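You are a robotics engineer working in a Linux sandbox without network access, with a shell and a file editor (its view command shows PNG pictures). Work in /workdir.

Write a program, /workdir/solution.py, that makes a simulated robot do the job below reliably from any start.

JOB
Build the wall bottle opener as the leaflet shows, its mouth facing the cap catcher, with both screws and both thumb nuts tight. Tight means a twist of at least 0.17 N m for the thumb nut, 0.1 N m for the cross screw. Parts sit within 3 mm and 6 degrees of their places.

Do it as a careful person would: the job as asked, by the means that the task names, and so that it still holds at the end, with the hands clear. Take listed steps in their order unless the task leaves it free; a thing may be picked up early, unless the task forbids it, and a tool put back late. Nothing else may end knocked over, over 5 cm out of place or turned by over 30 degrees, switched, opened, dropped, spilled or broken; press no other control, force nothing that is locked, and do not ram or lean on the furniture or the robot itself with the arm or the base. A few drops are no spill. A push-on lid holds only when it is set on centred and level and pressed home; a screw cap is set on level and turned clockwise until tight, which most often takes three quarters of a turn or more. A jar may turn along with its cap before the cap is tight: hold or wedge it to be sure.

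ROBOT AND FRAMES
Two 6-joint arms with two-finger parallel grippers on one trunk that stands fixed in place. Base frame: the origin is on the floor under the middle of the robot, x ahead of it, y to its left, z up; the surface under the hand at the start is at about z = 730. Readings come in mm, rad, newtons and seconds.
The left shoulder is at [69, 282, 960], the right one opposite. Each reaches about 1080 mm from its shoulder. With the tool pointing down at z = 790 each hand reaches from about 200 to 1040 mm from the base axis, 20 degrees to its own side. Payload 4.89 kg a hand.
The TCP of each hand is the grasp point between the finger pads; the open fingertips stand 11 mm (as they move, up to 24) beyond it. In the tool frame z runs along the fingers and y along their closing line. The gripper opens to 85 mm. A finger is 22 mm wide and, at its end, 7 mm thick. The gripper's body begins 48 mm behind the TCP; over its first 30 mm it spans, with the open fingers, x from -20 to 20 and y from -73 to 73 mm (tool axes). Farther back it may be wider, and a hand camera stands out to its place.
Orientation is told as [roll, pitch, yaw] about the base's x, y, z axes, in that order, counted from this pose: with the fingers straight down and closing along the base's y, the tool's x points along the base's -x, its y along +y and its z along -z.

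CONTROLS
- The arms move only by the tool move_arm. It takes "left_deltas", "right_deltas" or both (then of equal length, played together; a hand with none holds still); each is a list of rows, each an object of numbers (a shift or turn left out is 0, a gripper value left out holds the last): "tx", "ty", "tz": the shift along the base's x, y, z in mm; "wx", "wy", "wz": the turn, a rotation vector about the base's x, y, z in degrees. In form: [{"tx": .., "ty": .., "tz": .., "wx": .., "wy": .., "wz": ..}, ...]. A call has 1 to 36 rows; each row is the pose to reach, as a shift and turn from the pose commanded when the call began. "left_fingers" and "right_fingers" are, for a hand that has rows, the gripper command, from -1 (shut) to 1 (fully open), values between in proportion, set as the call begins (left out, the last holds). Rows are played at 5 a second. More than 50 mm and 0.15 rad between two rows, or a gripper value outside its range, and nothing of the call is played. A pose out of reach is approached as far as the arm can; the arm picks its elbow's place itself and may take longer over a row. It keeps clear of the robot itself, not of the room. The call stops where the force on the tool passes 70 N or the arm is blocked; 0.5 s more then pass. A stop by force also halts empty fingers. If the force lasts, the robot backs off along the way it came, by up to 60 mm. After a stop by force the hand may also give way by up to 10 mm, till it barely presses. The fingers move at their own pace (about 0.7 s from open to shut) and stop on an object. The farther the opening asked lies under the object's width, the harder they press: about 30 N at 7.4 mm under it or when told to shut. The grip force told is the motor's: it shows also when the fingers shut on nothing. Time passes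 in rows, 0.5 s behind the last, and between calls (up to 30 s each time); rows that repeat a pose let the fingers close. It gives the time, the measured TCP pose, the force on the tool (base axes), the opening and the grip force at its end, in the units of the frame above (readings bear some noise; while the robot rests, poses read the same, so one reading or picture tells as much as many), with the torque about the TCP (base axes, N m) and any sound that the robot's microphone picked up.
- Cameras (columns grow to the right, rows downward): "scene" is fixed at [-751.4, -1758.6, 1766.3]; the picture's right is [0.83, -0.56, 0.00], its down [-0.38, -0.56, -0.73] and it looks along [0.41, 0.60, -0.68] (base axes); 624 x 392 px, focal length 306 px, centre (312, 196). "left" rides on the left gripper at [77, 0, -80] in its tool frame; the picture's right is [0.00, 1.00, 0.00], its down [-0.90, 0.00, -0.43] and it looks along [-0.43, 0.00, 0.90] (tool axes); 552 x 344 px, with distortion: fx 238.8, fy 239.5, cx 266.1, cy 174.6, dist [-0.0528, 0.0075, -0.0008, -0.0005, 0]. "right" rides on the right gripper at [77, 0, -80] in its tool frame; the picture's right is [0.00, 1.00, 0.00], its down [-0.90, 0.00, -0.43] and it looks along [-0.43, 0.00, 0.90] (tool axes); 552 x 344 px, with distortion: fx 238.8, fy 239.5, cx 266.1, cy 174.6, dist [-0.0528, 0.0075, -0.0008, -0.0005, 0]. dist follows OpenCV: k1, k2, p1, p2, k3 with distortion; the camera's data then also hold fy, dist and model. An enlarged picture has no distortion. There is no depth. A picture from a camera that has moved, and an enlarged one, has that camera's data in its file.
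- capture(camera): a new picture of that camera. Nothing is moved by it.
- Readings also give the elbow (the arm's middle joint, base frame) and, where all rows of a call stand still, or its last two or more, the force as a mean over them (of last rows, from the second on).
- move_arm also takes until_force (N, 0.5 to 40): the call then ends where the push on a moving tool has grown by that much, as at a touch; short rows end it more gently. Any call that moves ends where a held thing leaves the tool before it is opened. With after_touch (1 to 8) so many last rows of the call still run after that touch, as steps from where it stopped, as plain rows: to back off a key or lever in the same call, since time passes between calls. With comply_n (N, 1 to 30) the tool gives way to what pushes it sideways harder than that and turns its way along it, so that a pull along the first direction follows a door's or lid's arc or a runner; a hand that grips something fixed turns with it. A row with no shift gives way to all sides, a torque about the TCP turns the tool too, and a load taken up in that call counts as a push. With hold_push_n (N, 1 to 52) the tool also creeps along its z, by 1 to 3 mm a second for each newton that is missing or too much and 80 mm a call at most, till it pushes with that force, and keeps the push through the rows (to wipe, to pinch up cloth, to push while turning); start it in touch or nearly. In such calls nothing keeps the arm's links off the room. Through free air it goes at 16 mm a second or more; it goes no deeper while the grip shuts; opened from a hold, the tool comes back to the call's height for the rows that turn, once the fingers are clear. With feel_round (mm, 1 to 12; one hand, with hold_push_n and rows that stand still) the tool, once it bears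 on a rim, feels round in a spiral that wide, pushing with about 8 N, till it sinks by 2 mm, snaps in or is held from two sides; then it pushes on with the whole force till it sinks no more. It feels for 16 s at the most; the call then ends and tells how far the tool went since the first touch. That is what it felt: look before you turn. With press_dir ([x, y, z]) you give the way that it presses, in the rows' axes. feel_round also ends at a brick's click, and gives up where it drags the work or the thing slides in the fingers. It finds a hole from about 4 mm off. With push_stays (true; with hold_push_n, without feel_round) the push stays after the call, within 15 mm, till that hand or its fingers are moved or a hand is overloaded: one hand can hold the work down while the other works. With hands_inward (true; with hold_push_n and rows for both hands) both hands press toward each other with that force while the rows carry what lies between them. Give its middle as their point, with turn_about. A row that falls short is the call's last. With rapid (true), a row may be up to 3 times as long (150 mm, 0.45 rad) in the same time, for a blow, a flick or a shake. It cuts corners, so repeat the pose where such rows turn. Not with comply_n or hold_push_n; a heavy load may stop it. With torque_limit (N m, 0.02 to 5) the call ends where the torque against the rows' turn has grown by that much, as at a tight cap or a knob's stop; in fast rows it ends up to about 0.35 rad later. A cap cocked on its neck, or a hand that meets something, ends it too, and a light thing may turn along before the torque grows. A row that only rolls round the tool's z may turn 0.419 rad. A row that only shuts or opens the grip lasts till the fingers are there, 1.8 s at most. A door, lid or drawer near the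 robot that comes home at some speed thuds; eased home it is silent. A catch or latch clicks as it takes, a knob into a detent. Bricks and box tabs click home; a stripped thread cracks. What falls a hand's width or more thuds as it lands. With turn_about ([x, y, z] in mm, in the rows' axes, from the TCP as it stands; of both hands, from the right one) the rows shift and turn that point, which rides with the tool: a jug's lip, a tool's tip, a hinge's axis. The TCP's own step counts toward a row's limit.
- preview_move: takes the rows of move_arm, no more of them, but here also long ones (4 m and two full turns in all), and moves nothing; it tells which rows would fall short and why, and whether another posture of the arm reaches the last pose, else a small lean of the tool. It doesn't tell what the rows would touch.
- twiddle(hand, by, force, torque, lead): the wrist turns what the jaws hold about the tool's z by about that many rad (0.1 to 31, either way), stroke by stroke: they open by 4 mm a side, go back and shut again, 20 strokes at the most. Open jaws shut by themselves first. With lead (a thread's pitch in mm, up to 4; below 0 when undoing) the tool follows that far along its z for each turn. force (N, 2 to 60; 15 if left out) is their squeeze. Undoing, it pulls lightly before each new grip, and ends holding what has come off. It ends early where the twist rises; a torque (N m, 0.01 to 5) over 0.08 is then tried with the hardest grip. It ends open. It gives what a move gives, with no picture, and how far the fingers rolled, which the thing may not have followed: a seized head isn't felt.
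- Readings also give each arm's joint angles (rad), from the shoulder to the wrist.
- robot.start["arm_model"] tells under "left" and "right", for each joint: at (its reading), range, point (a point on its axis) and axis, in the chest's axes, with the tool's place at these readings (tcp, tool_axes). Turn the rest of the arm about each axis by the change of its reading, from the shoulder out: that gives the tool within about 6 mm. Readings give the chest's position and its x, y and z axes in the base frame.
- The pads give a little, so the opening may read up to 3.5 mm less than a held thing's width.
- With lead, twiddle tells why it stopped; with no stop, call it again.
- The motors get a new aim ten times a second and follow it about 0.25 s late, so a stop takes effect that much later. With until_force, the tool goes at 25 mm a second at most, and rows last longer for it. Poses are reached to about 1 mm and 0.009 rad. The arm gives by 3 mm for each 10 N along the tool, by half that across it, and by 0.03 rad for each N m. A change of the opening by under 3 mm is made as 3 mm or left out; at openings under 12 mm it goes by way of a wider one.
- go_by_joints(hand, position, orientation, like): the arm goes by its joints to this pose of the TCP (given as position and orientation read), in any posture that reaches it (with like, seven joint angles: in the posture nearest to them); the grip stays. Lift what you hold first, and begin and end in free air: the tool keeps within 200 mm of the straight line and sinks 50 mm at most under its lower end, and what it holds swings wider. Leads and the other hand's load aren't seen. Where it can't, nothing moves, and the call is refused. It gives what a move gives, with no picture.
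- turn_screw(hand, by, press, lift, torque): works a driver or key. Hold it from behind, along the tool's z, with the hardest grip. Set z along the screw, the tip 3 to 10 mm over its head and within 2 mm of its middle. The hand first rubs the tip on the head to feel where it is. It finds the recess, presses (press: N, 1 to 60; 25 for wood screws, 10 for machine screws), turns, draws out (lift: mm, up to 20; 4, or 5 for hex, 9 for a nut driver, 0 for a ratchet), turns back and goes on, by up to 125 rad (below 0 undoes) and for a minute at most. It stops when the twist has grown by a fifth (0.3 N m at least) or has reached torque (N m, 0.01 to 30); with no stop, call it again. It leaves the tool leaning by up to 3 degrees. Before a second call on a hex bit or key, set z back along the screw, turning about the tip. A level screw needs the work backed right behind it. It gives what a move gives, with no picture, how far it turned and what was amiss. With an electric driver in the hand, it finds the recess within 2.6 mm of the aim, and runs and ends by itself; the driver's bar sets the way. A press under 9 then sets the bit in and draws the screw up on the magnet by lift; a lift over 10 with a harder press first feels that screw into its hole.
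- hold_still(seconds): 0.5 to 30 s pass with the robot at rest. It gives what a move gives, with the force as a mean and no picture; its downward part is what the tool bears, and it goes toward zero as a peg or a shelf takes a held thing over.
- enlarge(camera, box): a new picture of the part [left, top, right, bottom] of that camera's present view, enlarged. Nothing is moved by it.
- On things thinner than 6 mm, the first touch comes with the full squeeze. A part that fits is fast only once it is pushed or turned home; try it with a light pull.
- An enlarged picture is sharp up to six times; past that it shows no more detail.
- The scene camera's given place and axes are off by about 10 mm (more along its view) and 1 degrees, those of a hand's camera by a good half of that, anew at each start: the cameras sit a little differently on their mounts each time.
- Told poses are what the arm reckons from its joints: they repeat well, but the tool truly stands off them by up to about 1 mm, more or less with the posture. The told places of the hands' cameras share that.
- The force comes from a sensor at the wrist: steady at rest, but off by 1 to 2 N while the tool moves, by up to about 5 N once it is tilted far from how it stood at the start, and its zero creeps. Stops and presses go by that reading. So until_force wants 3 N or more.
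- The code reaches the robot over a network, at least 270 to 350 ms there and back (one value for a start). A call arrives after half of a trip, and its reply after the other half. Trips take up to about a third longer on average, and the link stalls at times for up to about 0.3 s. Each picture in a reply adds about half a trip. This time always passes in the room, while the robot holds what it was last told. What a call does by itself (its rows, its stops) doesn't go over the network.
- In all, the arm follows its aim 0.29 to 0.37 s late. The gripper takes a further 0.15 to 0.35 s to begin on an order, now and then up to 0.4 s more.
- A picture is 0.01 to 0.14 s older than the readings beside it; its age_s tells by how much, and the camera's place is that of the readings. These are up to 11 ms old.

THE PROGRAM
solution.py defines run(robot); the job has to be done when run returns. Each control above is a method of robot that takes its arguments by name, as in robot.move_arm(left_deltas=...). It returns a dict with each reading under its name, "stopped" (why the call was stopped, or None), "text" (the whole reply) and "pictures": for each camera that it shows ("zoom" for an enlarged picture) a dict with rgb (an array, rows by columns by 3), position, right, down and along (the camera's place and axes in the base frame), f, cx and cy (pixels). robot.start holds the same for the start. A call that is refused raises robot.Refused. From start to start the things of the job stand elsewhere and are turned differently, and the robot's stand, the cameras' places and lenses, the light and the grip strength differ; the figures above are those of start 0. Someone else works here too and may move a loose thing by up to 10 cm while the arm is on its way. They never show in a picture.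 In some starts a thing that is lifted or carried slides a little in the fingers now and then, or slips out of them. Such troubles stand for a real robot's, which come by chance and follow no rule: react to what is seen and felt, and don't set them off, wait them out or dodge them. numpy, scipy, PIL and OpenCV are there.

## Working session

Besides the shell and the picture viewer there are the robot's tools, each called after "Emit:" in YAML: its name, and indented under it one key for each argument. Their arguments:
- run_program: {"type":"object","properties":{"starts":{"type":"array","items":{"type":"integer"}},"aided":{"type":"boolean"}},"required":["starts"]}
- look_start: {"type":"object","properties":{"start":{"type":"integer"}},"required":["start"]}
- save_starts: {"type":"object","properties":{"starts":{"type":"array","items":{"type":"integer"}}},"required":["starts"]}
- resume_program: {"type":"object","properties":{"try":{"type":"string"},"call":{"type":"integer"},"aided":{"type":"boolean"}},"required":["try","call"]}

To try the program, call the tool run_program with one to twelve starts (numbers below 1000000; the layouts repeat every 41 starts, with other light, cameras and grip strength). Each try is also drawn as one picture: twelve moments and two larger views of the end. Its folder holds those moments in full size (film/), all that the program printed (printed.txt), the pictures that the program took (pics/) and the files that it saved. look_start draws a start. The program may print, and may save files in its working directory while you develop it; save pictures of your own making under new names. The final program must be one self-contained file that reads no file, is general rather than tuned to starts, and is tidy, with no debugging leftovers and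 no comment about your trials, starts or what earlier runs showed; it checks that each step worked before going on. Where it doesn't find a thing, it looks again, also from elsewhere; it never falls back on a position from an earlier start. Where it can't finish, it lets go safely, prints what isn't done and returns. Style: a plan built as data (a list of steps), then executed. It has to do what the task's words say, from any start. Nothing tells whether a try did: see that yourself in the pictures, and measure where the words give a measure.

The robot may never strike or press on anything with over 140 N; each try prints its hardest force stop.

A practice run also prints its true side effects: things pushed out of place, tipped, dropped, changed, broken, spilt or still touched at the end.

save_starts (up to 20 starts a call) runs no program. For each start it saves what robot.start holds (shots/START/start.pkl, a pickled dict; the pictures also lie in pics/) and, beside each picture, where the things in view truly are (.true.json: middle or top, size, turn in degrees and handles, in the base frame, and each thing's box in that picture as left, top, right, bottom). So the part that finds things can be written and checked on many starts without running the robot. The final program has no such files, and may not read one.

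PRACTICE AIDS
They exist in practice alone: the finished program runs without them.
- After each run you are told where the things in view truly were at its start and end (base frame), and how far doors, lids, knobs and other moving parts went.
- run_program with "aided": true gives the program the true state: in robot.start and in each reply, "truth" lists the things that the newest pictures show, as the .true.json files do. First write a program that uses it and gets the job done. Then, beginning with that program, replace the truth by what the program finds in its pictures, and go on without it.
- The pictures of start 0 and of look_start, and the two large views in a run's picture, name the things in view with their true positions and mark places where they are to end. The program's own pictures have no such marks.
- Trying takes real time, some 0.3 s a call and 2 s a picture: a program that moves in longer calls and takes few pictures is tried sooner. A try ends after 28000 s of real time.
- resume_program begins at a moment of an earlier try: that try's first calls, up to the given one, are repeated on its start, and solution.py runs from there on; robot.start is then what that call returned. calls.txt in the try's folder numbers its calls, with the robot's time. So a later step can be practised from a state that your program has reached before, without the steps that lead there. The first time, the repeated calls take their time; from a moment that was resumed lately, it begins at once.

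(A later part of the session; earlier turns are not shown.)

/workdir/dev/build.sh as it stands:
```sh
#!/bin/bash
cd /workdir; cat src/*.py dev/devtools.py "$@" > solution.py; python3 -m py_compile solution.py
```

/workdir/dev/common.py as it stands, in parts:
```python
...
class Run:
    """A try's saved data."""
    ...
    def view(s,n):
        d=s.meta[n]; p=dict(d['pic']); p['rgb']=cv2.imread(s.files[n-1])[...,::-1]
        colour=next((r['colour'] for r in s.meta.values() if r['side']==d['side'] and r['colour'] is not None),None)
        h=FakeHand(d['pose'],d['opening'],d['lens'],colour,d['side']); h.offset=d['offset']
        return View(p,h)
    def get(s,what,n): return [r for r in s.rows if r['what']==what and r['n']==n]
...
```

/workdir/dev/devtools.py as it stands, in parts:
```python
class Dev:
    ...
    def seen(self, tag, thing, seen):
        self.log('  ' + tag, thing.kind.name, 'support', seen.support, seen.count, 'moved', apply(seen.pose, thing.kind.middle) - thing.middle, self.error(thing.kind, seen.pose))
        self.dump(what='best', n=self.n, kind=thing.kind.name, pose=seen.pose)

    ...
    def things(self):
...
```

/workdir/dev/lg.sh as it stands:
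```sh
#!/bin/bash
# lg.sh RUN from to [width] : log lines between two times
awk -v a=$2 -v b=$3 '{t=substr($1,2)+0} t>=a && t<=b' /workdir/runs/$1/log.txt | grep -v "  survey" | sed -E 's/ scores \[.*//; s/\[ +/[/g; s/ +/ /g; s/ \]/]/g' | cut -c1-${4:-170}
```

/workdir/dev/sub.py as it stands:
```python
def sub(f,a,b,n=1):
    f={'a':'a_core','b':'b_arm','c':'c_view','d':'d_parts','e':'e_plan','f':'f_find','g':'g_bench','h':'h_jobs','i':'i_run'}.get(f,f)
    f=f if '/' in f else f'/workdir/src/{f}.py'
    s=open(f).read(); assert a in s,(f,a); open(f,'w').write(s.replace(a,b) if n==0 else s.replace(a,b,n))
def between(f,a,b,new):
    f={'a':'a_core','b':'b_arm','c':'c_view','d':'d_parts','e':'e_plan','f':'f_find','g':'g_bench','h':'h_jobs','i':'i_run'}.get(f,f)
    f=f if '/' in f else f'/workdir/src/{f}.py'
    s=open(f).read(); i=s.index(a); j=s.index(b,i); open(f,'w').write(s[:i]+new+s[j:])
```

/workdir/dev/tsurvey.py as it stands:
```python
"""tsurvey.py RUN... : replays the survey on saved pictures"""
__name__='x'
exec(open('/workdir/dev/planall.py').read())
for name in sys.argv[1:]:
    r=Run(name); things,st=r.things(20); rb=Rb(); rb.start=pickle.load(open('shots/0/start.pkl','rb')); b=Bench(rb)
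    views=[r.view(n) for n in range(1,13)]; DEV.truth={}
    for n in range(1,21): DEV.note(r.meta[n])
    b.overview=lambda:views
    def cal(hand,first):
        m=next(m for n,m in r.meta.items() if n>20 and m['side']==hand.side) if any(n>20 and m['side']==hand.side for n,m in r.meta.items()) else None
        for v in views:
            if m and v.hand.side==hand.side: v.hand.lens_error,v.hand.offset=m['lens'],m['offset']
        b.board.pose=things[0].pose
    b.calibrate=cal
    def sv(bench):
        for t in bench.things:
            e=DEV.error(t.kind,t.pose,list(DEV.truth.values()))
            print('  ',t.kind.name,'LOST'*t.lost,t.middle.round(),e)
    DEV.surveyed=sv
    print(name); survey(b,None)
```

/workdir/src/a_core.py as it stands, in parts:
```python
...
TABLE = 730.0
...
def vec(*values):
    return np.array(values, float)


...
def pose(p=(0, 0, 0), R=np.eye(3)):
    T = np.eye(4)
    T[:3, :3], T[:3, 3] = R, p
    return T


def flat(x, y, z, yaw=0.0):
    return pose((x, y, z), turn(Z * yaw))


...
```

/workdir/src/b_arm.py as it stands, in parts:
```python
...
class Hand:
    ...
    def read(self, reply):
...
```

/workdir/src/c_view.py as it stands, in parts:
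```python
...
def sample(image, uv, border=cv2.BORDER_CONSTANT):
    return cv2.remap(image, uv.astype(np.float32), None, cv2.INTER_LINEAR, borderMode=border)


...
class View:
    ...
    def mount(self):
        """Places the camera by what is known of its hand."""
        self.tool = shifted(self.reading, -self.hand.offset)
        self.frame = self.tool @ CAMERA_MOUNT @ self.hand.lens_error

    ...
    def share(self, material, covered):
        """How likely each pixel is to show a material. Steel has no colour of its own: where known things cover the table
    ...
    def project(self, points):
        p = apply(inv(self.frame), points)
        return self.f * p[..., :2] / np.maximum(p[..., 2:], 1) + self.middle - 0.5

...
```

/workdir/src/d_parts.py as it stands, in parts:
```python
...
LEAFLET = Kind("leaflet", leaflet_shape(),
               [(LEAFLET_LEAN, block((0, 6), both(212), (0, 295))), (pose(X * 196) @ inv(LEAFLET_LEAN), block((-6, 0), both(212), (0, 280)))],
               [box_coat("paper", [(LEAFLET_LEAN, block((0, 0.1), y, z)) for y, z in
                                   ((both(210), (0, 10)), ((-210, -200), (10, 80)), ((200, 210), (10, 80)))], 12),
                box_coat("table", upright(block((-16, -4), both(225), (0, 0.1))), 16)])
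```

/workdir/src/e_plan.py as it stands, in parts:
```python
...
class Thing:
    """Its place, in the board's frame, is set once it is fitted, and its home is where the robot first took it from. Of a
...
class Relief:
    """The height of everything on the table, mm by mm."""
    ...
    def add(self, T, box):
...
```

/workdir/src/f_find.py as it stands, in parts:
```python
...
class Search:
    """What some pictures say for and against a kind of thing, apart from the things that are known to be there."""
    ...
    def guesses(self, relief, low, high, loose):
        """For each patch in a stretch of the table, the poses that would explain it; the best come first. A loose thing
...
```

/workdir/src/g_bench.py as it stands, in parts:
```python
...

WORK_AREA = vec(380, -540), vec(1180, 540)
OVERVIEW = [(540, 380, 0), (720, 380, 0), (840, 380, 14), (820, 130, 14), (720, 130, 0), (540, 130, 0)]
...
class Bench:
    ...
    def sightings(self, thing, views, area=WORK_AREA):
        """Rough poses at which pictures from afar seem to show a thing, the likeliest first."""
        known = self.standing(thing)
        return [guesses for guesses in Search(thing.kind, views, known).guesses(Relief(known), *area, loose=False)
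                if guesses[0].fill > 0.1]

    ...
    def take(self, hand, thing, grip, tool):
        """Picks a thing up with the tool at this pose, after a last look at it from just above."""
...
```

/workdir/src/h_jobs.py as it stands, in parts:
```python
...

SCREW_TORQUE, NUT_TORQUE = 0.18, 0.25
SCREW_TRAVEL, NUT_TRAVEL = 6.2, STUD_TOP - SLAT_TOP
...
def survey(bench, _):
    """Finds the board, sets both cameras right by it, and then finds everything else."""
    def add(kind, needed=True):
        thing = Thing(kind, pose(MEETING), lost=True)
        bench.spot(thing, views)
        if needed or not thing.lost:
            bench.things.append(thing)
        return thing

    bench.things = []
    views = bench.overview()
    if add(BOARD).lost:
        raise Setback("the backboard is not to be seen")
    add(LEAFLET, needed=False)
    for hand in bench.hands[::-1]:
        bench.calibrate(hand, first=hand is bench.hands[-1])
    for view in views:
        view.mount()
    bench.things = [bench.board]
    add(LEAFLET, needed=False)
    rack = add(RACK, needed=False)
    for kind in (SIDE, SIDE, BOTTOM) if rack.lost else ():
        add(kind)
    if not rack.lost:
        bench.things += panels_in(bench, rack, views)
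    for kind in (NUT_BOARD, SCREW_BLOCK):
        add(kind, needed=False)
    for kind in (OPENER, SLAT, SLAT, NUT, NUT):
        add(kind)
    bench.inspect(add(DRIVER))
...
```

View /workdir/pics/a.png

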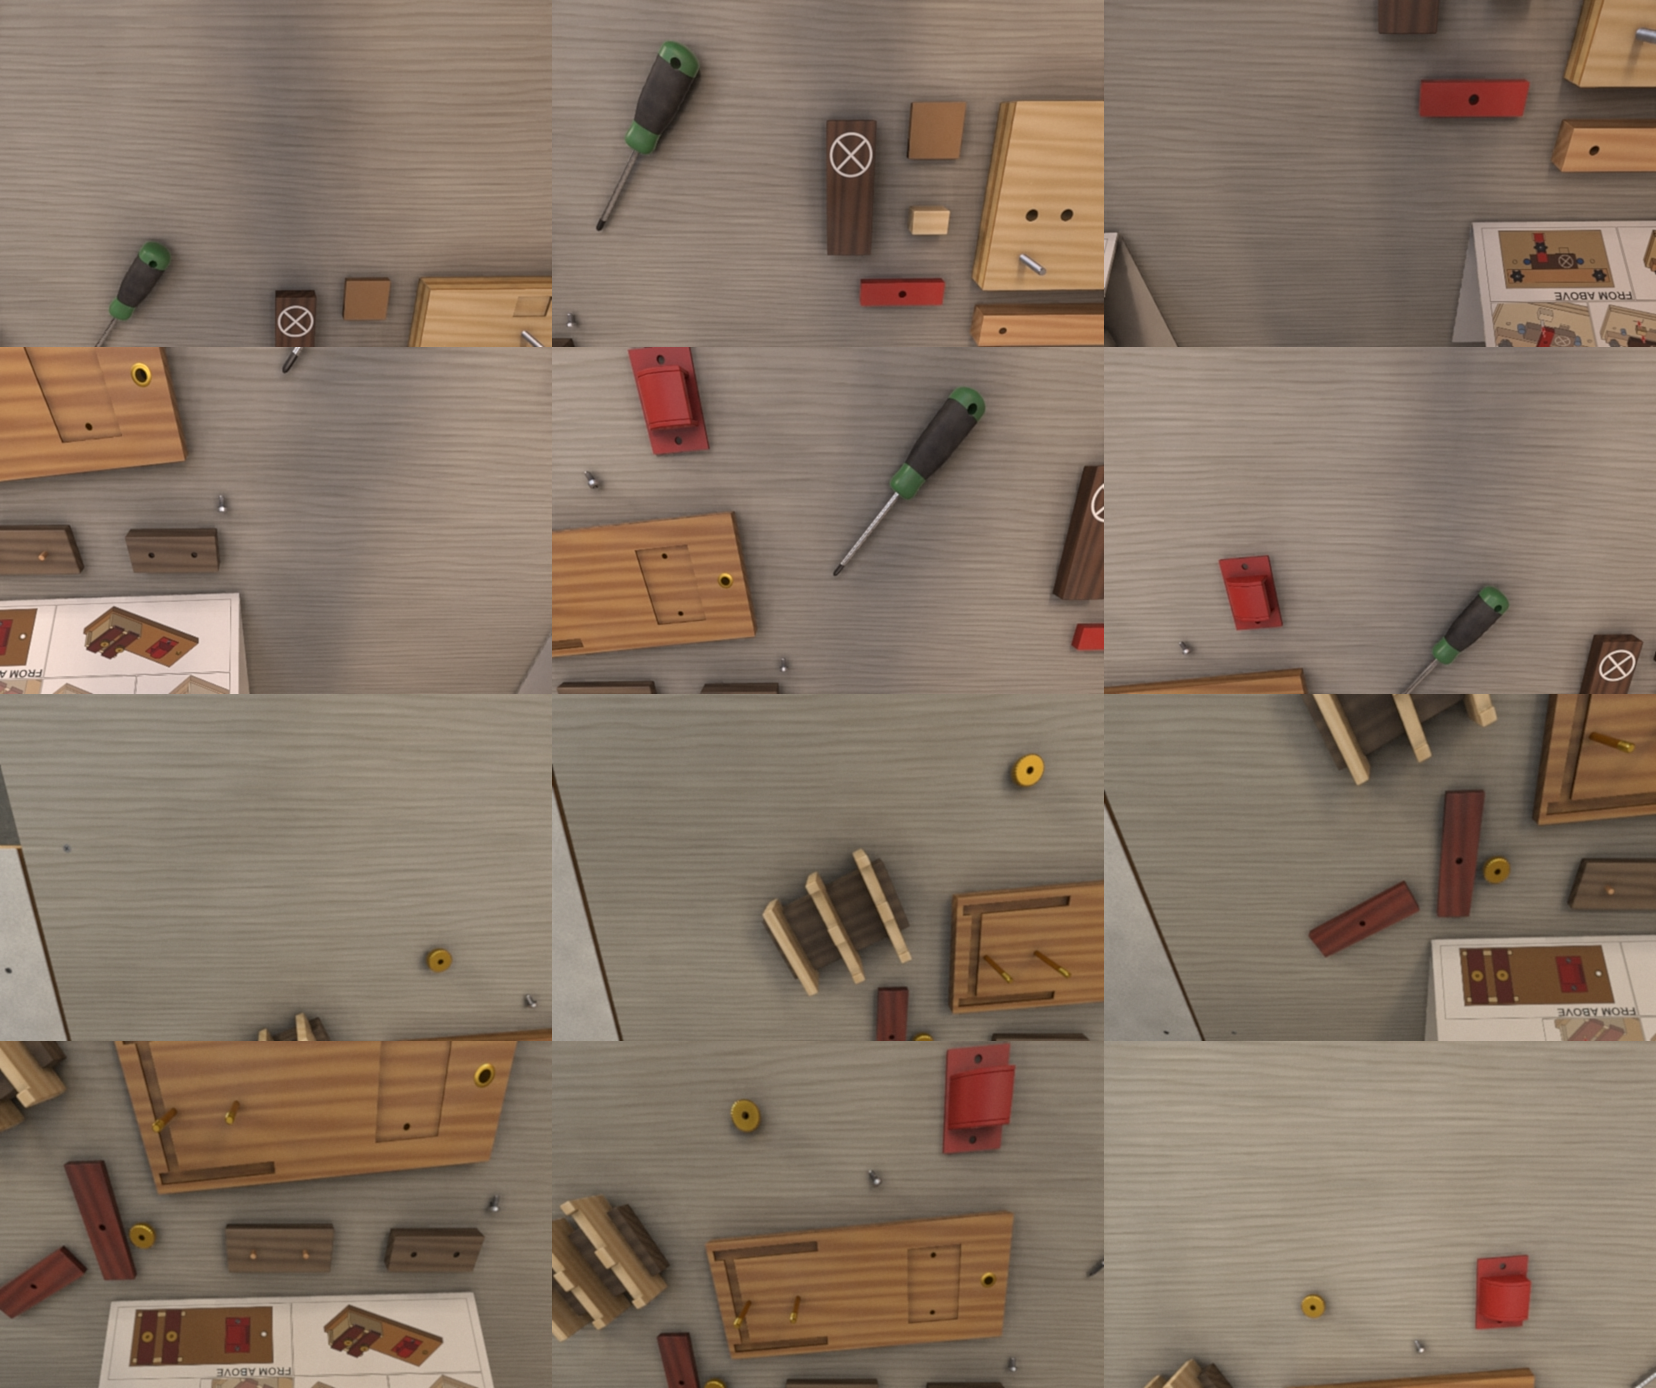

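```bash
cd /workdir && cat > dev/tneigh.py <<'E'
__name__='x'
exec(open('/workdir/dev/common.py').read())
import json,collections
L={}
for d in sorted(glob.glob('runs/02[2-6]*')):
    name=os.path.basename(d)
    try: r=Run(name)
    except Exception as e: continue
    s=int(name.split('start')[1]); seen=L.setdefault(s,{})
    for n in sorted(r.meta)[:22]:
        for t in r.meta[n].get('truth') or []: seen.setdefault(t['name'],t)
names=sorted({n for v in L.values() for n in v})
print(names)
for s,v in sorted(L.items()):
    w=v.get('wall opener leaflet')
    if not w: continue
    c=np.array(w['centre'])
    print(s,s%41,c[:2],w['yaw'],*[f"{n[:9]}:{(np.array(v[n]['centre'])-c)[:2].round()}" for n in names if n in v and n.split()[0] in ('jig','clamp','heel','backing','screw','nut') or n in v and n=='opener blank'][:6])
for n in names:
    t=[v[n] for v in L.values() if n in v]; P=np.array([a['centre'] for a in t]); print(n,len(t),P.min(0),P.max(0),t[0]['size'],t[0]['yaw'])
E
python3 dev/tneigh.py
```

```text
['backing square', 'cast opener', 'catcher bottom', 'clamp bar', 'cross screw', 'cross screwdriver', 'front slat', 'heel block', 'jig base', 'maple bottle opener', 'notched catcher side', 'nut board', 'oak backboard', 'opener blank', 'panel rack', 'pen box', 'screw block', 'thumb nut', 'wall opener leaflet', 'walnut bottle opener']
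41 0 [1072.   55.] -92.0 backing s:[-409.  585.] clamp bar:[-239.  565.] heel bloc:[-324.  585.] nut board:[-156.    3.] opener bl:[-354.  503.] screw blo:[-159.  125.]
43 2 [1124.  -77.] -90.0 backing s:[-411.  617.] clamp bar:[-241.  597.] heel bloc:[-326.  617.] nut board:[-162.    2.] opener bl:[-356.  535.] screw blo:[-161.  157.]
46 5 [1027.   50.] -90.0 backing s:[-414.  590.] clamp bar:[-244.  570.] heel bloc:[-329.  590.] jig base:[-349.  800.] nut board:[-164.  -30.] opener bl:[-359.  508.]
50 9 [1028.  -37.] -90.0 backing s:[-415.  627.] clamp bar:[-245.  607.] heel bloc:[-330.  627.] jig base:[-350.  837.] nut board:[-165.    7.] opener bl:[-360.  545.]
55 14 [1177.  -50.] -90.0 backing s:[-414.  590.] clamp bar:[-244.  570.] heel bloc:[-329.  590.] nut board:[-164.  -30.] opener bl:[-359.  508.] screw blo:[-164.  130.]
58 17 [1126.  -81.] -93.0 backing s:[-413.  621.] clamp bar:[-243.  601.] heel bloc:[-328.  621.] nut board:[-163.    1.] opener bl:[-358.  539.] screw blo:[-163.  161.]
61 20 [1127. -112.] -89.0 backing s:[-414.  652.] clamp bar:[-244.  632.] heel bloc:[-329.  652.] nut board:[-164.   32.] opener bl:[-359.  570.] screw blo:[-164.  192.]
66 25 [1066.   85.] -85.0 backing s:[-403.  605.] clamp bar:[-233.  585.] heel bloc:[-318.  605.] nut board:[-153.  -15.] opener bl:[-348.  523.] screw blo:[-153.  145.]
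67 26 [1051.  149.] -90.0 backing s:[-388.  541.] clamp bar:[-218.  521.] heel bloc:[-303.  541.] nut board:[-138.  -79.] opener bl:[-333.  459.] screw blo:[-138.   81.]
69 28 [1065.  182.] -93.0 backing s:[-402.  508.] clamp bar:[-232.  488.] heel bloc:[-317.  508.] nut board:[-152. -112.] opener bl:[-347.  426.] screw blo:[-152.   48.]
73 32 [1027.  -50.] -90.0 backing s:[-414.  590.] clamp bar:[-244.  570.] heel bloc:[-329.  590.] jig base:[-349.  800.] nut board:[-164.  -30.] opener bl:[-359.  508.]
75 34 [1027.  100.] -90.0 backing s:[-414.  590.] clamp bar:[-244.  570.] heel bloc:[-329.  590.] nut board:[-164.  -30.] opener bl:[-359.  508.] screw blo:[-164.  130.]
78 37 [1027.    0.] -90.0 backing s:[-414.  590.] clamp bar:[-244.  570.] heel bloc:[-329.  590.] jig base:[-349.  800.] nut board:[-155.  -26.] opener bl:[-359.  508.]
83 1 [1075.   -3.] -91.0 backing s:[-412.  643.] clamp bar:[-242.  623.] heel bloc:[-327.  643.] nut board:[-162.   23.] opener bl:[-357.  561.] screw blo:[-162.  183.]
84 2 [1124.  -77.] -90.0 backing s:[-411.  617.] clamp bar:[-241.  597.] heel bloc:[-326.  617.] nut board:[-162.    2.] opener bl:[-356.  535.] screw blo:[-161.  157.]
85 3 [1019.  -76.] -87.0 backing s:[-406.  566.] clamp bar:[-236.  546.] heel bloc:[-321.  566.] jig base:[-341.  776.] nut board:[-156.  -54.] opener bl:[-351.  484.]
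86 4 [1072.   33.] -91.0 backing s:[-409.  557.] clamp bar:[-239.  537.] heel bloc:[-324.  557.] nut board:[-159.  -63.] opener bl:[-354.  475.] screw blo:[-159.   97.]
88 6 [1072. -114.] -88.0 backing s:[-409.  604.] clamp bar:[-239.  584.] heel bloc:[-324.  604.] jig base:[-344.  814.] nut board:[-159.  -16.] opener bl:[-354.  522.]
89 7 [1058.   55.] -88.0 backing s:[-395.  535.] clamp bar:[-225.  515.] heel bloc:[-310.  535.] nut board:[-145.  -85.] opener bl:[-340.  453.] screw blo:[-145.   75.]
90 8 [1023. -134.] -90.0 backing s:[-410.  624.] clamp bar:[-240.  604.] heel bloc:[-325.  624.] jig base:[-345.  834.] nut board:[-160.    4.] opener bl:[-355.  542.]
92 10 [1010.   47.] -90.0 backing s:[-397.  543.] clamp bar:[-227.  523.] heel bloc:[-312.  543.] jig base:[-332.  753.] nut board:[-147.  -77.] opener bl:[-342.  461.]
93 11 [1077.   50.] -90.0 backing s:[-414.  590.] clamp bar:[-244.  570.] heel bloc:[-329.  590.] nut board:[-164.  -30.] opener bl:[-359.  508.] screw blo:[-164.  130.]
94 12 [1020.  -60.] -94.0 backing s:[-407.  650.] clamp bar:[-237.  630.] heel bloc:[-322.  650.] jig base:[-342.  860.] nut board:[-157.   30.] opener bl:[-352.  568.]
95 13 [1030.  -11.] -89.0 backing s:[-417.  551.] clamp bar:[-247.  531.] heel bloc:[-332.  551.] jig base:[-352.  761.] nut board:[-167.  -69.] opener bl:[-362.  469.]
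97 15 [1077.   50.] -90.0 backing s:[-414.  590.] clamp bar:[-244.  570.] heel bloc:[-329.  590.] nut board:[-164.  -30.] opener bl:[-359.  508.] screw blo:[-164.  130.]
98 16 [1075.  105.] -92.0 backing s:[-412.  585.] clamp bar:[-242.  565.] heel bloc:[-327.  585.] nut board:[-162.  -35.] opener bl:[-357.  503.] screw blo:[-162.  125.]
100 18 [1125.   19.] -93.0 backing s:[-412.  571.] clamp bar:[-242.  551.] heel bloc:[-327.  571.] nut board:[-162.  -49.] opener bl:[-357.  489.] screw blo:[-162.  111.]
101 19 [1022.   69.] -88.0 backing s:[-409.  471.] clamp bar:[-239.  451.] heel bloc:[-324.  471.] jig base:[-344.  681.] nut board:[-159. -149.] opener bl:[-354.  389.]
103 21 [1077.    0.] -90.0 backing s:[-414.  590.] clamp bar:[-244.  570.] heel bloc:[-329.  590.] nut board:[-164.  -30.] opener bl:[-359.  508.] screw blo:[-164.  130.]
104 22 [1077.  -50.] -90.0 backing s:[-414.  590.] clamp bar:[-244.  570.] heel bloc:[-329.  590.] jig base:[-349.  800.] nut board:[-164.  -30.] opener bl:[-359.  508.]
105 23 [1068.   -5.] -86.0 backing s:[-405.  595.] clamp bar:[-235.  575.] heel bloc:[-320.  595.] nut board:[-155.  -25.] opener bl:[-350.  513.] screw blo:[-155.  135.]
106 24 [1010.    8.] -92.0 backing s:[-397.  582.] clamp bar:[-227.  562.] heel bloc:[-312.  582.] jig base:[-332.  792.] nut board:[-147.  -38.] opener bl:[-342.  500.]
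109 27 [1031.  -25.] -91.0 backing s:[-418.  615.] clamp bar:[-248.  595.] heel bloc:[-333.  615.] jig base:[-353.  825.] nut board:[-168.   -5.] opener bl:[-363.  533.]
110 28 [1065.  182.] -93.0 backing s:[-402.  508.] clamp bar:[-232.  488.] heel bloc:[-317.  508.] nut board:[-152. -112.] opener bl:[-347.  426.] screw blo:[-152.   48.]
112 30 [1073.   97.] -91.0 backing s:[-410.  593.] clamp bar:[-240.  573.] heel bloc:[-325.  593.] nut board:[-160.  -27.] opener bl:[-355.  511.] screw blo:[-160.  133.]
121 39 [1113.   53.] -92.0 backing s:[-400.  587.] clamp bar:[-230.  567.] heel bloc:[-315.  587.] nut board:[-150.  -33.] opener bl:[-345.  505.] screw blo:[-150.  127.]
backing square 36 [613. 490. 736.] [763. 690. 736.] [50.0, 50.0, 12.0] -90.0
cast opener 36 [501. -42. 746.] [1018.  354.  746.] [52.0, 80.0, 33.0] 145.0
catcher bottom 36 [ 584. -444.  762.] [ 791. -148.  762.] [10.0, 93.0, 49.0] -75.0
clamp bar 36 [783. 470. 737.] [933. 670. 737.] [28.0, 94.0, 14.0] 0.0
cross screw 36 [ 606. -240.  734.] [977. 362. 746.] [11.0, 11.0, 15.0] 104.0
cross screwdriver 36 [634. 165. 745.] [972. 466. 745.] [204.0, 34.0, 31.0] -20.0
front slat 36 [ 522. -446.  736.] [943.  36. 736.] [34.0, 122.0, 12.0] -35.0
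heel block 36 [698. 490. 743.] [848. 690. 743.] [36.0, 24.0, 26.0] -90.0
jig base 14 [678. 700. 771.] [728. 850. 771.] [300.0, 180.0, 81.0] -90.0
maple bottle opener 29 [ 573. -915.  741.] [ 673. -715.  741.] [48.0, 128.0, 22.0] -90.0
notched catcher side 36 [ 582. -352.  766.] [782. -58. 766.] [10.0, 104.0, 56.0] -75.0
nut board 36 [ 863. -130.  743.] [1013.   70.  743.] [110.0, 50.0, 26.0] -86.0
oak backboard 36 [ 519. -143.  771.] [829. 249. 771.] [300.0, 130.0, 82.0] -90.0
opener blank 36 [668. 408. 741.] [818. 608. 741.] [130.0, 46.0, 22.0] 0.0
panel rack 36 [ 599. -398.  743.] [ 782. -103.  743.] [131.0, 70.0, 26.0] -75.0
pen box 2 [ 703. -795.  743.] [ 703. -745.  743.] [40.0, 150.0, 26.0] -180.0
screw block 36 [863.  30. 741.] [1013.  230.  741.] [90.0, 40.0, 22.0] -90.0
thumb nut 36 [ 574. -365.  737.] [994. 312. 749.] [25.0, 25.0, 15.0] 29.0
wall opener leaflet 36 [1010. -134.  863.] [1177.  182.  863.] [420.0, 193.0, 265.0] -92.0
walnut bottle opener 16 [ 573. -895.  741.] [ 623. -795.  741.] [48.0, 128.0, 22.0] -90.0
```

```bash
cd /workdir && sed -n 1,140p src/c_view.py; cat > dev/tneigh2.py <<'E'
__name__='x'
exec(open('/workdir/dev/common.py').read())
done=set()
for d in sorted(glob.glob('runs/02[2-6]*')):
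    name=os.path.basename(d); s=int(name.split('start')[1])
    if s%41 in done: continue
    r=Run(name); seen={}
    for n in sorted(r.meta)[:22]:
        for t in r.meta[n].get('truth') or []: seen.setdefault(t['name'],t)
    if 'opener blank' not in seen: continue
    done.add(s%41)
    b=np.array(seen['opener blank']['centre'][:2])+(195,-378)
    v=r.view(3); m=next(m for n,m in r.meta.items() if n>20 and m['side']=='left'); v.hand.lens_error,v.hand.offset=m['lens'],m['offset']; v.mount()
    x,y=np.mgrid[850:1300:3,380:900:3]; P=np.dstack([x,y,0*x+TABLE])
    sh=sample(np.dstack([v.share('paper'),np.ones(v.rgb.shape[:2],np.float32)]).astype(np.float32),v.project(P))[...,0]>0.5
    sh=ndimage.binary_opening(sh,np.ones((3,3)))
    sh&=y>seen['wall opener leaflet']['centre'][1]+260
    if sh.any():
        x0=x[sh].min(); near=sh&(x<x0+25); c=np.array([x0,y[near].min()])
        print(s%41,'block',b,'jig corner',c,'rel',c-b,'driver',np.array(seen['cross screwdriver']['centre'][:2])-b,'own front',seen['wall opener leaflet']['centre'][0]-97-b[0])
    else: print(s%41,'block',b,'none','driver',np.array(seen['cross screwdriver']['centre'][:2])-b)
E
python3 dev/tneigh2.py
```

```text
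# ---------------------------------------------------------------------------------------------------------------------
# Pictures, and fitting known shapes to them
# ---------------------------------------------------------------------------------------------------------------------


def block(x, y, z):
    """A box as its low and its high corner, from its three ranges."""
    return np.array([sorted(x), sorted(y), sorted(z)], float).T


def corners_of(box):
    return np.array(list(itertools.product(*box.T)))


def hidden(points, eye, boxes):
    """Which points lie behind or in one of the boxes, seen from the eye."""
    out = np.zeros(len(points), bool)
    ray = points - eye
    ray = np.where(np.abs(ray) < 1e-9, 1e-9, ray)
    for low, high in boxes:
        a, b = (low - eye) / ray, (high - eye) / ray
        enter, leave = np.minimum(a, b).max(1), np.maximum(a, b).min(1)
        out |= (enter < leave) & (enter < 1) & (leave > 0)
    return out


def sample(image, uv, border=cv2.BORDER_CONSTANT):
    return cv2.remap(image, uv.astype(np.float32), None, cv2.INTER_LINEAR, borderMode=border)


def finger_boxes(opening, margin=0.0):
    """The fingers and their links, in the tool frame."""
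    tip, m = fingertip(opening), margin
    boxes = [block((-20 - m, 20 + m), (-45 - m, 45 + m), (-80, -48 + m))]
    for s in (-1, 1):
        inner = opening / 2 - m
        boxes += [block((-11 - m, 11 + m), (s * inner, s * (opening / 2 + 7.5 + m)), (tip - 38, tip + m)),
                  block((-8 - m, 8 + m), (s * inner, s * (opening / 2 + 14 + m)), (tip - 38, tip - 6 + m)),
                  block((-14 - m, 14 + m), (s * inner, s * (opening / 2 + 27 + m)), (-70, tip - 39 + m)),
                  block((-20 - m, 20 + m), (s * 0.3 * inner, s * (62 + 0.12 * opening + m)), (-80, tip - 56 + m))]
    return boxes


# Colours are logarithms: red over green, green over blue and brightness, counted from the table's colour. Each material
# has a mean, a spread and the correlations between the three.
MATERIALS = {
    "table": ((0, 0, -0.04), (0.014, 0.017, 0.12), (0.5, -0.3, -0.3)),
    "paper": ((-0.01, -0.03, 0.2), (0.017, 0.018, 0.08), (0.5, -0.1, -0.1)),
    "black": ((0.01, -0.03, -0.83), (0.016, 0.018, 0.14), (0.3, 0, 0)),
    "green": ((-0.38, 0.29, -0.43), (0.045, 0.052, 0.15), (-0.8, 0.5, -0.5)),
    "oak": ((0.23, 0.27, -0.24), (0.03, 0.051, 0.13), (0.5, -0.6, -0.2)),
    "maple": ((0.12, 0.19, -0.11), (0.044, 0.056, 0.29), (0.9, -0.8, -0.8)),
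    "walnut": ((0.12, 0.11, -0.63), (0.024, 0.033, 0.23), (0.7, -0.2, -0.1)),
    "redwood": ((0.46, 0.04, -0.73), (0.054, 0.031, 0.14), (0.7, -0.3, -0.3)),
    "red": ((0.9, 0.02, -0.67), (0.144, 0.05, 0.29), (0.8, -0.8, -0.8)),
    "brass": ((0.2, 0.88, -0.52), (0.042, 0.097, 0.27), (0.7, -0.8, -0.6)),
}


def likelihood(colours, material):
    mean, spread, (ab, al, bl) = MATERIALS[material]
    whiten = np.linalg.cholesky(np.linalg.inv(np.outer(spread, spread) * [[1, ab, al], [ab, 1, bl], [al, bl, 1]])).T
    z = cv2.transform(colours, np.column_stack([whiten, -whiten @ mean]))
    return np.float32(np.linalg.det(whiten)) * cv2.pow(1 + cv2.transform(z * z, np.full((1, 3), 0.25)), -3.5)


class View:
    """An undistorted picture from a hand's camera, with the camera's place and what stands in front of it."""

    def __init__(self, picture, hand):
        self.hand, self.rgb = hand, picture["rgb"].astype(np.float32)
        self.f, self.middle = picture["f"], vec(picture["cx"], picture["cy"])
        axes = Rotation.from_matrix(np.column_stack([picture["right"], picture["down"], picture["along"]])).as_matrix()
        self.reading = pose(hand.pose[:3, 3] + hand.offset, axes @ CAMERA_MOUNT[:3, :3].T)
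        self.finger_boxes, self.screens = finger_boxes(hand.opening, 1.0), []
        self.tone = cv2.GaussianBlur(self.rgb + 25, (0, 0), 0.8)
        self.mount()

    def mount(self):
        """Places the camera by what is known of its hand."""
        self.tool = shifted(self.reading, -self.hand.offset)
        self.frame = self.tool @ CAMERA_MOUNT @ self.hand.lens_error

    @cached_property
    def colours(self):
        logs = np.log(cv2.GaussianBlur(self.rgb, (0, 0), 0.7) + 8)
        return cv2.transform(logs, np.array([[1, -1, 0], [0, 1, -1], [1 / 3] * 3]))

    @cached_property
    def likelihoods(self):
        return sum(likelihood(self.colours - self.hand.table_colour, material) for material in MATERIALS)

    def share(self, material, covered):
        """How likely each pixel is to show a material. Steel has no colour of its own: where known things cover the table
        it is what is grey, and elsewhere what is grey, stands out from its surroundings and glitters."""
        colours = self.colours - self.hand.table_colour
        if material != "steel":
            return likelihood(colours, material) / self.likelihoods
        size, tint = colours.shape[1::-1], np.hypot(colours[..., 0] + 0.015, colours[..., 1] + 0.035)
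        scale = self.scale(self.at_height(vec(*size) / 2, TABLE))
        grey = np.exp(-(tint / 0.13) ** 4)
        levels = np.clip(np.where(grey[..., None] > 0.5, colours, (0, 0, -0.2)) * 80 + 128, 0, 255).astype(np.uint8)
        small = cv2.resize(levels, None, None, 0.5 / scale, 0.5 / scale, cv2.INTER_AREA)
        surroundings = (cv2.resize(cv2.medianBlur(small, 13), size).astype(np.float32) - 128) / 80
        contrast = np.minimum(np.linalg.norm((colours - surroundings) * np.float32([10, 10, 3]), axis=-1), 1.5) * grey
        dy, dx = np.array(np.gradient(colours[..., 2])) * scale * cv2.erode(grey, np.ones((3, 3)))
        xx, xy, yy = (cv2.GaussianBlur(product, (0, 0), 3 * scale) for product in (dx * dx, dx * dy, dy * dy))
        glitter = np.clip((xx + yy - np.hypot(xx - yy, 2 * xy)) / 0.05 ** 2, 0, 1)
        if scale > 3:
            light = cv2.GaussianBlur(colours[..., 2], (0, 0), 0.6)
            grain = cv2.GaussianBlur((light - cv2.GaussianBlur(light, (0, 0), 0.45 * scale)) ** 2, (0, 0), 0.45 * scale)
            contrast = grey * grain ** 2 / (grain ** 2 + max(0.02 ** 2, 6 * np.median(grain)) ** 2)
        on_things = np.exp(-(tint / np.maximum(0.55 * cv2.GaussianBlur(tint, (0, 0), 8 * scale), 0.05)) ** 4)
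        return np.minimum(cv2.GaussianBlur(np.maximum(contrast * glitter, covered * on_things), (0, 0), 0.6 * scale), 1)

    def outline(self, screens, margin=0.0):
        """The pixels that show boxes, each given with its pose."""
        mask = np.zeros(self.rgb.shape[:2], np.uint8)
        for T, box in screens:
            corners = apply(T, corners_of(box + [[-margin], [margin]]))
            if self.scale(corners).max() > 0:
                cv2.fillConvexPoly(mask, cv2.convexHull(np.clip(self.project(corners), -9999, 9999).round().astype(np.int32)), 1)
        return mask > 0

    @property
    def eye(self):
        return self.frame[:3, 3]

    def project(self, points):
        p = apply(inv(self.frame), points)
        return self.f * p[..., :2] / np.maximum(p[..., 2:], 1) + self.middle - 0.5

    def rays(self, pixels):
        xy = (np.asarray(pixels, float) + 0.5 - self.middle) / self.f
        return np.concatenate([xy, np.ones_like(xy[..., :1])], -1) @ self.frame[:3, :3].T

    def at_height(self, pixels, z):
        ray = self.rays(pixels)Traceback (most recent call last):
  File "/workdir/dev/tneigh2.py", line 15, in <module>
    sh=sample(np.dstack([v.share('paper'),np.ones(v.rgb.shape[:2],np.float32)]).astype(np.float32),v.project(P))[...,0]>0.5
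                         ~~~~~~~^^^^^^^^^
TypeError: View.share() missing 1 required positional argument: 'covered'
```

```bash
cd /workdir && sed -i "s/v.share('paper')/v.share('paper',None)/" dev/tneigh2.py && python3 dev/tneigh2.py
```

```text
0 block [913. 180.] jig corner [964 650] rel [ 51. 470.] driver [-86. 239.] own front 62.0
2 block [963.  80.] jig corner [1012  548] rel [ 49. 468.] driver [-150.   85.] own front 64.0
5 block [863. 180.] jig corner [916 650] rel [ 53. 470.] driver [-89. 208.] own front 67.0
9 block [863. 130.] jig corner [910 596] rel [ 47. 466.] driver [-97. 221.] own front 68.0
14 block [1013.   80.] jig corner [1066  545] rel [ 53. 465.] driver [-41. 222.] own front 67.0
17 block [963.  80.] jig corner [1015  545] rel [ 52. 465.] driver [-219.  217.] own front 66.0
20 block [963.  80.] jig corner [1015  545] rel [ 52. 465.] driver [-192.  204.] own front 67.0
25 block [913. 230.] none driver [-195.  224.]
26 block [913. 230.] none driver [-76. 236.]
28 block [913. 230.] none driver [-150.  208.]
32 block [863.  80.] jig corner [913 545] rel [ 50. 465.] driver [-218.  219.] own front 67.0
37 block [863. 130.] jig corner [916 599] rel [ 53. 469.] driver [-44. 227.] own front 67.0
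21 block [913. 130.] jig corner [973 596] rel [ 60. 466.] driver [-221.  213.] own front 67.0
34 block [863. 230.] none driver [ -3. 192.]
12 block [863. 130.] jig corner [910 599] rel [ 47. 469.] driver [-36. 143.] own front 60.0
18 block [963. 130.] jig corner [1015  599] rel [ 52. 469.] driver [-150.  245.] own front 65.0
23 block [913. 130.] jig corner [964 599] rel [ 51. 469.] driver [-165.  227.] own front 58.0
30 block [913. 230.] none driver [-173.  225.]
39 block [963. 180.] jig corner [1015  653] rel [ 52. 473.] driver [-150.  236.] own front 53.0
1 block [913. 180.] jig corner [961 650] rel [ 48. 470.] driver [-235.  172.] own front 65.0
4 block [913. 130.] jig corner [964 596] rel [ 51. 466.] driver [-45. 201.] own front 62.0
16 block [913. 230.] none driver [-133.  195.]
19 block [863.  80.] jig corner [910 545] rel [ 47. 465.] driver [-93. 225.] own front 62.0
22 block [913.  80.] jig corner [964 545] rel [ 51. 465.] driver [-190.  241.] own front 67.0
24 block [863. 130.] jig corner [913 599] rel [ 50. 469.] driver [-191.  238.] own front 50.0
27 block [863. 130.] jig corner [910 599] rel [ 47. 469.] driver [-181.  220.] own front 71.0
3 block [863.  30.] jig corner [913 494] rel [ 50. 464.] driver [ -7. 203.] own front 59.0
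6 block [913.  30.] jig corner [964 497] rel [ 51. 467.] driver [-236.  174.] own front 62.0
7 block [913. 130.] jig corner [964 599] rel [ 51. 469.] driver [-190.  204.] own front 48.0
8 block [863.  30.] jig corner [916 494] rel [ 53. 464.] driver [-83. 146.] own front 63.0
10 block [863. 130.] jig corner [910 599] rel [ 47. 469.] driver [-229.  199.] own front 50.0
11 block [913. 180.] jig corner [964 653] rel [ 51. 473.] driver [-86. 231.] own front 67.0
13 block [863.  80.] jig corner [913 545] rel [ 50. 465.] driver [-126.  233.] own front 70.0
15 block [913. 180.] jig corner [967 647] rel [ 54. 467.] driver [-163.  206.] own front 67.0
```

```bash
cd /workdir && python3 - <<'E'
exec(open('/workdir/dev/sub.py').read())
sub('h','''    bench.things = [bench.board]
    add(LEAFLET, needed=False)
''','''    bench.things = [bench.board]
    leaflet = add(LEAFLET, needed=False)
    bench.things.append(Thing(LEAFLET, flat(KEEP_OUT[0] if leaflet.lost else leaflet.pose[0, 3] - 15, KEEP_OUT[1] + 210, TABLE)))
''')
sub('h','''SCREW_TORQUE, NUT_TORQUE =''','''KEEP_OUT = vec(900, 490)
SCREW_TORQUE, NUT_TORQUE =''')
sub('h','''    """Finds the board, sets both cameras right by it, and then finds everything else."""''','''    """Finds the board, sets both cameras right by it, and then finds everything else. The leaflet of the next workplace
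    stands in line with this one, and the hands keep out of all the room that it may take."""''')
sub('g','''WORK_AREA = vec(380, -540), vec(1180, 540)''','''WORK_AREA = vec(380, -560), vec(1180, 520)''')
sub('g','''        return [guesses for guesses in Search(thing.kind, views, known).guesses(Relief(known), *area, loose=False)
                if guesses[0].fill > 0.1]''','''        found = Search(thing.kind, views, known).guesses(Relief(known), *np.clip(area, *WORK_AREA), loose=False)
        return [guesses for guesses in found if guesses[0].fill > 0.1]''')
E
dev/build.sh; sed -i 's/things,st=r.things(20)/things,st=r.things(23)/; s/^    print(name); survey/    b.inspect=lambda t:None\n    print(name); survey/' dev/tsurvey.py; python3 dev/tsurvey.py 026_start88 2>&1 | tail -22; dev/lg.sh 026_start101 90 420 170 | grep -v "board backboard\|last look\|weight\|grasp" | head -70
```

```text
026_start88
   backboard  [ 771. -100.  771.] err [-0.8  0.1  0. ] yaw -0 tilt 0/0
   leaflet  [1074. -112.  870.] err [2.4 2.  6.6] yaw 89 tilt 0/0
   leaflet  [1059.  700.  868.] err [-12.6 814.    4.6] yaw 88 tilt 0/0
   panel rack  [ 746. -375.  743.] err [-0.9  1.1  0. ] yaw -1 tilt 0/0
   side panel  [ 726. -332.  766.] err [0.5 0.9 0. ] yaw -1 tilt 0/0
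   side panel  [ 747. -375.  766.] err [0.2 1.3 0. ] yaw -0 tilt 0/0
   bottom panel  [ 768. -418.  762.] err [0.2 1.3 0.5] yaw -1 tilt 0/0
   nut board  [ 912. -129.  743.] err [-1.4  1.1  0. ] yaw -1 tilt 0/0
   screw block  [913.  31. 741.] err [0.1 1.  0. ] yaw 1 tilt 0/0
   opener  [597.  -4. 746.] err [-1.5  0.1  0. ] yaw -0 tilt 0/0
   slat  [ 957. -403.  736.] err [-0.4  0.9  0. ] yaw 0 tilt 0/0
   slat  [ 886. -307.  736.] err [-1.6  0.6  0. ] yaw 0 tilt 0/0
   thumb nut  [ 610. -206.  738.] err [-1.4  0.7  0.5] yaw 2 tilt 0/0
   thumb nut  [ 896. -269.  738.] err [-1.   1.5  0.5] yaw 5 tilt 0/0
   screwdriver  [676. 205. 744.] err [-1.1  1.2 -1.2] yaw -0 tilt 87/0
   screw  [662. -88. 734.] err [-1.1  1.6  0.4] yaw 53 tilt 74/74
   screw  [865.  83. 734.] err [-0.6  0.5  0.4] yaw 13 tilt 74/74
[98s v22] recognised screwdriver left support 0.53 fill 0.68 at [765. 304. 744.] err [-5.1 -1.2 -1.2] yaw -0 tilt 87/0
[98s v22] STEP seat the opener in its pocket cpu 17
[117s v24] recognised opener right support 0.87 fill 0.8 at [523. -9. 746.] err [0.1 -0.5 0.] yaw 1 tilt 0/0
[117s v24] leg opener right grip 1 last lean 0
[133s v26] load opener support 0.78 158 slid [-0.14 -0.34 0.19] [-0.04 3.78 -0.1] err [0.7 0. -0.7] yaw 0 tilt 4/0
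[138s v28] load opener support 0.8 158 slid [-0.12 0.04 0.05] [-0.01 -0.08 -0.1] err [0.4 0.1 -1.] yaw 1 tilt 4/2
[141s v30] load opener support 0.77 158 slid [0.08 -0. 0.04] [-0.05 0.13 -0.02] err [0.7 -0.1 -0.9] yaw 1 tilt 4/2
[148s v31] load opener support 0.78 123 slid [-0.1 0.02 -0.02] [0.04 0.14 -0.13] err [0.1 0.7 -0.5] yaw 1 tilt 0/4
[148s v31] press_in opener 3.0 0 highest 1.59 at [-0.58 1.52 1.55] force [3.6 2.3 3.6]
[169s v33] confirm opener support 0.8 437 off [-0.53 0.09 2.39] [2.76 -0.5 0.2] err [-0.6 -1. 0.3] yaw 1 tilt 3/3
[169s v33] SETBACK Setback('the opener is not in its place') confirm:2048 < leave:2057 < seat_part:2073
[169s v33] STEP seat the opener in its pocket cpu 23
[180s v35] recognised opener left support 0.91 fill 0.89 at [722. 22. 765.] err [-0.6 -0.9 0.3] yaw 1 tilt 3/3
[180s v35] leg opener right grip 1 last lean 3
[205s v37] load opener support 0.81 158 slid [-0.5 -0.31 1.14] [-0.25 2.85 -0.24] err [0.3 0.4 0.] yaw 1 tilt 0/3
[208s v39] load opener support 0.73 158 slid [0.13 -0.04 0.07] [-0.16 0.39 0.02] err [0.4 0.1 -0.5] yaw 0 tilt 4/2
[215s v40] load opener support 0.75 147 slid [-0.05 0.05 -0.] [-0.06 0.53 -0.21] err [0.4 0.5 -0.5] yaw 1 tilt 1/4
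[215s v40] press_in opener 3.0 0 highest 3.73 at [-1.04 2.28 2.96] force [1.3 3.2 7.]
[225s v41] load opener support 0.77 150 slid [0. 0.02 0.06] [0.13 0.78 -0.11] err [0. -0.1 -0.9] yaw 1 tilt 2/3
[225s v41] press_in opener 3.0 0 highest 3.93 at [-0.16 2.93 2.58] force [1. 0.3 -0.9]
[228s v43] load opener support 0.78 158 slid [0.02 0. 0.02] [0.03 0.09 -0.01] err [0.9 -0.1 -1.6] yaw 1 tilt 0/5
[235s v43] press_in opener 3.0 1 highest 5.04 at [-0.2 0.45 4.7] force [0.6 0.2 -1.5]
[243s v44] load opener support 0.78 127 slid [-0.06 0.04 -0.02] [-0.03 -0.05 -0.08] err [0.3 0.2 -1.] yaw 1 tilt 0/5
[243s v44] press_in opener 3.0 1 highest 2.41 at [-0.12 -0.18 2.21] force [0.8 -0.1 -1.7]
[248s v46] load opener support 0.74 158 slid [0.05 -0.05 0.] [0.08 0.08 0.03] err [0.3 0.4 -1.1] yaw 0 tilt 4/3
[255s v47] load opener support 0.8 122 slid [-0.64 -0.32 0.5] [0.88 -3.88 0.42] err [0.7 1. -0.8] yaw 0 tilt 4/4
[255s v47] press_in opener 3.0 2 highest 3.63 at [-2.84 -0.1 1.35] force [-1.7 1.4 7.5]
[264s v48] load opener support 0.76 122 slid [-0.07 -0.07 -0.04] [0.2 0.32 0.18] err [0.4 1.1 -0.9] yaw -0 tilt 4/4
[264s v48] press_in opener 3.0 2 highest 3.42 at [-2.79 -0.3 1.19] force [0.7 0.3 -0.9]
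[268s v50] load opener support 0.66 158 slid [0.02 0.06 0.01] [0.05 0.38 0.01] err [-0. 1.6 -1.5] yaw 0 tilt 1/1
[274s v51] load opener support 0.74 124 slid [0.05 -0.14 -0.02] [0.3 0.13 0.13] err [0.6 0.6 -1.2] yaw 0 tilt 0/1
[274s v51] press_in opener 3.0 3 highest 1.78 at [-0.31 -0.06 1.65] force [0.7 0.2 -1.7]
[295s v53] confirm opener support 0.75 430 off [-0.88 0.25 2.99] [-0.88 1.65 0.6] err [0.2 -1.2 0.7] yaw 1 tilt 2/2
[295s v53] SETBACK Setback('the opener is not in its place') confirm:2048 < leave:2057 < seat_part:2073
[295s v53] STEP seat the opener in its pocket cpu 35
[306s v55] recognised opener left support 0.87 fill 0.89 at [721. 24. 766.] err [-0.3 -0.8 0.7] yaw 1 tilt 2/2
[306s v55] leg opener right grip 1 last lean 2
[330s v57] load opener support 0.74 157 slid [0.18 -0.07 0.17] [-0.03 0.54 0.08] err [-0.3 0.2 -0.2] yaw -0 tilt 2/2
[334s v59] load opener support 0.7 157 slid [0.02 -0.03 0.08] [0.01 0.19 0.04] err [0.4 -0.3 0.2] yaw -0 tilt 4/3
[341s v60] load opener support 0.72 121 slid [-0.29 0.01 -0.11] [0.13 -0.84 -0.07] err [0.1 0.6 0.6] yaw -0 tilt 1/2
[341s v60] press_in opener 3.0 0 highest 2.33 at [-1.76 0.85 1.53] force [1.2 2. 4.2]
[350s v61] load opener support 0.66 121 slid [-0.05 -0.01 -0.06] [0.09 0.3 0.04] err [-0. -0.2 0.4] yaw -0 tilt 1/1
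[350s v61] press_in opener 3.0 0 highest 1.81 at [-1.79 0.71 1.27] force [1.2 0.6 -1.5]
[370s v63] confirm opener support 0.84 414 off [-0.15 -0.26 0.96] [-0.53 -0.57 0.35] err [-0.6 -1.3 0.3] yaw 0 tilt 1/0
[370s v63] STEP set the first screw in its hole cpu 42
[379s v65] recognised screw left support 0.69 fill 0.64 at [798. 153. 734.] err [-0.3 -0.9 0.4] yaw -1 tilt 74/74
[379s v65] leg screw left grip 2 stop at [540. -7. 732.] lean 0
[397s v67] load screw support 0.69 137 slid [0.14 0.11 -0.04] [-0.02 -0.22 -0.06] err [-0.2 -0.6 0.1] yaw 7 tilt 75/74
```

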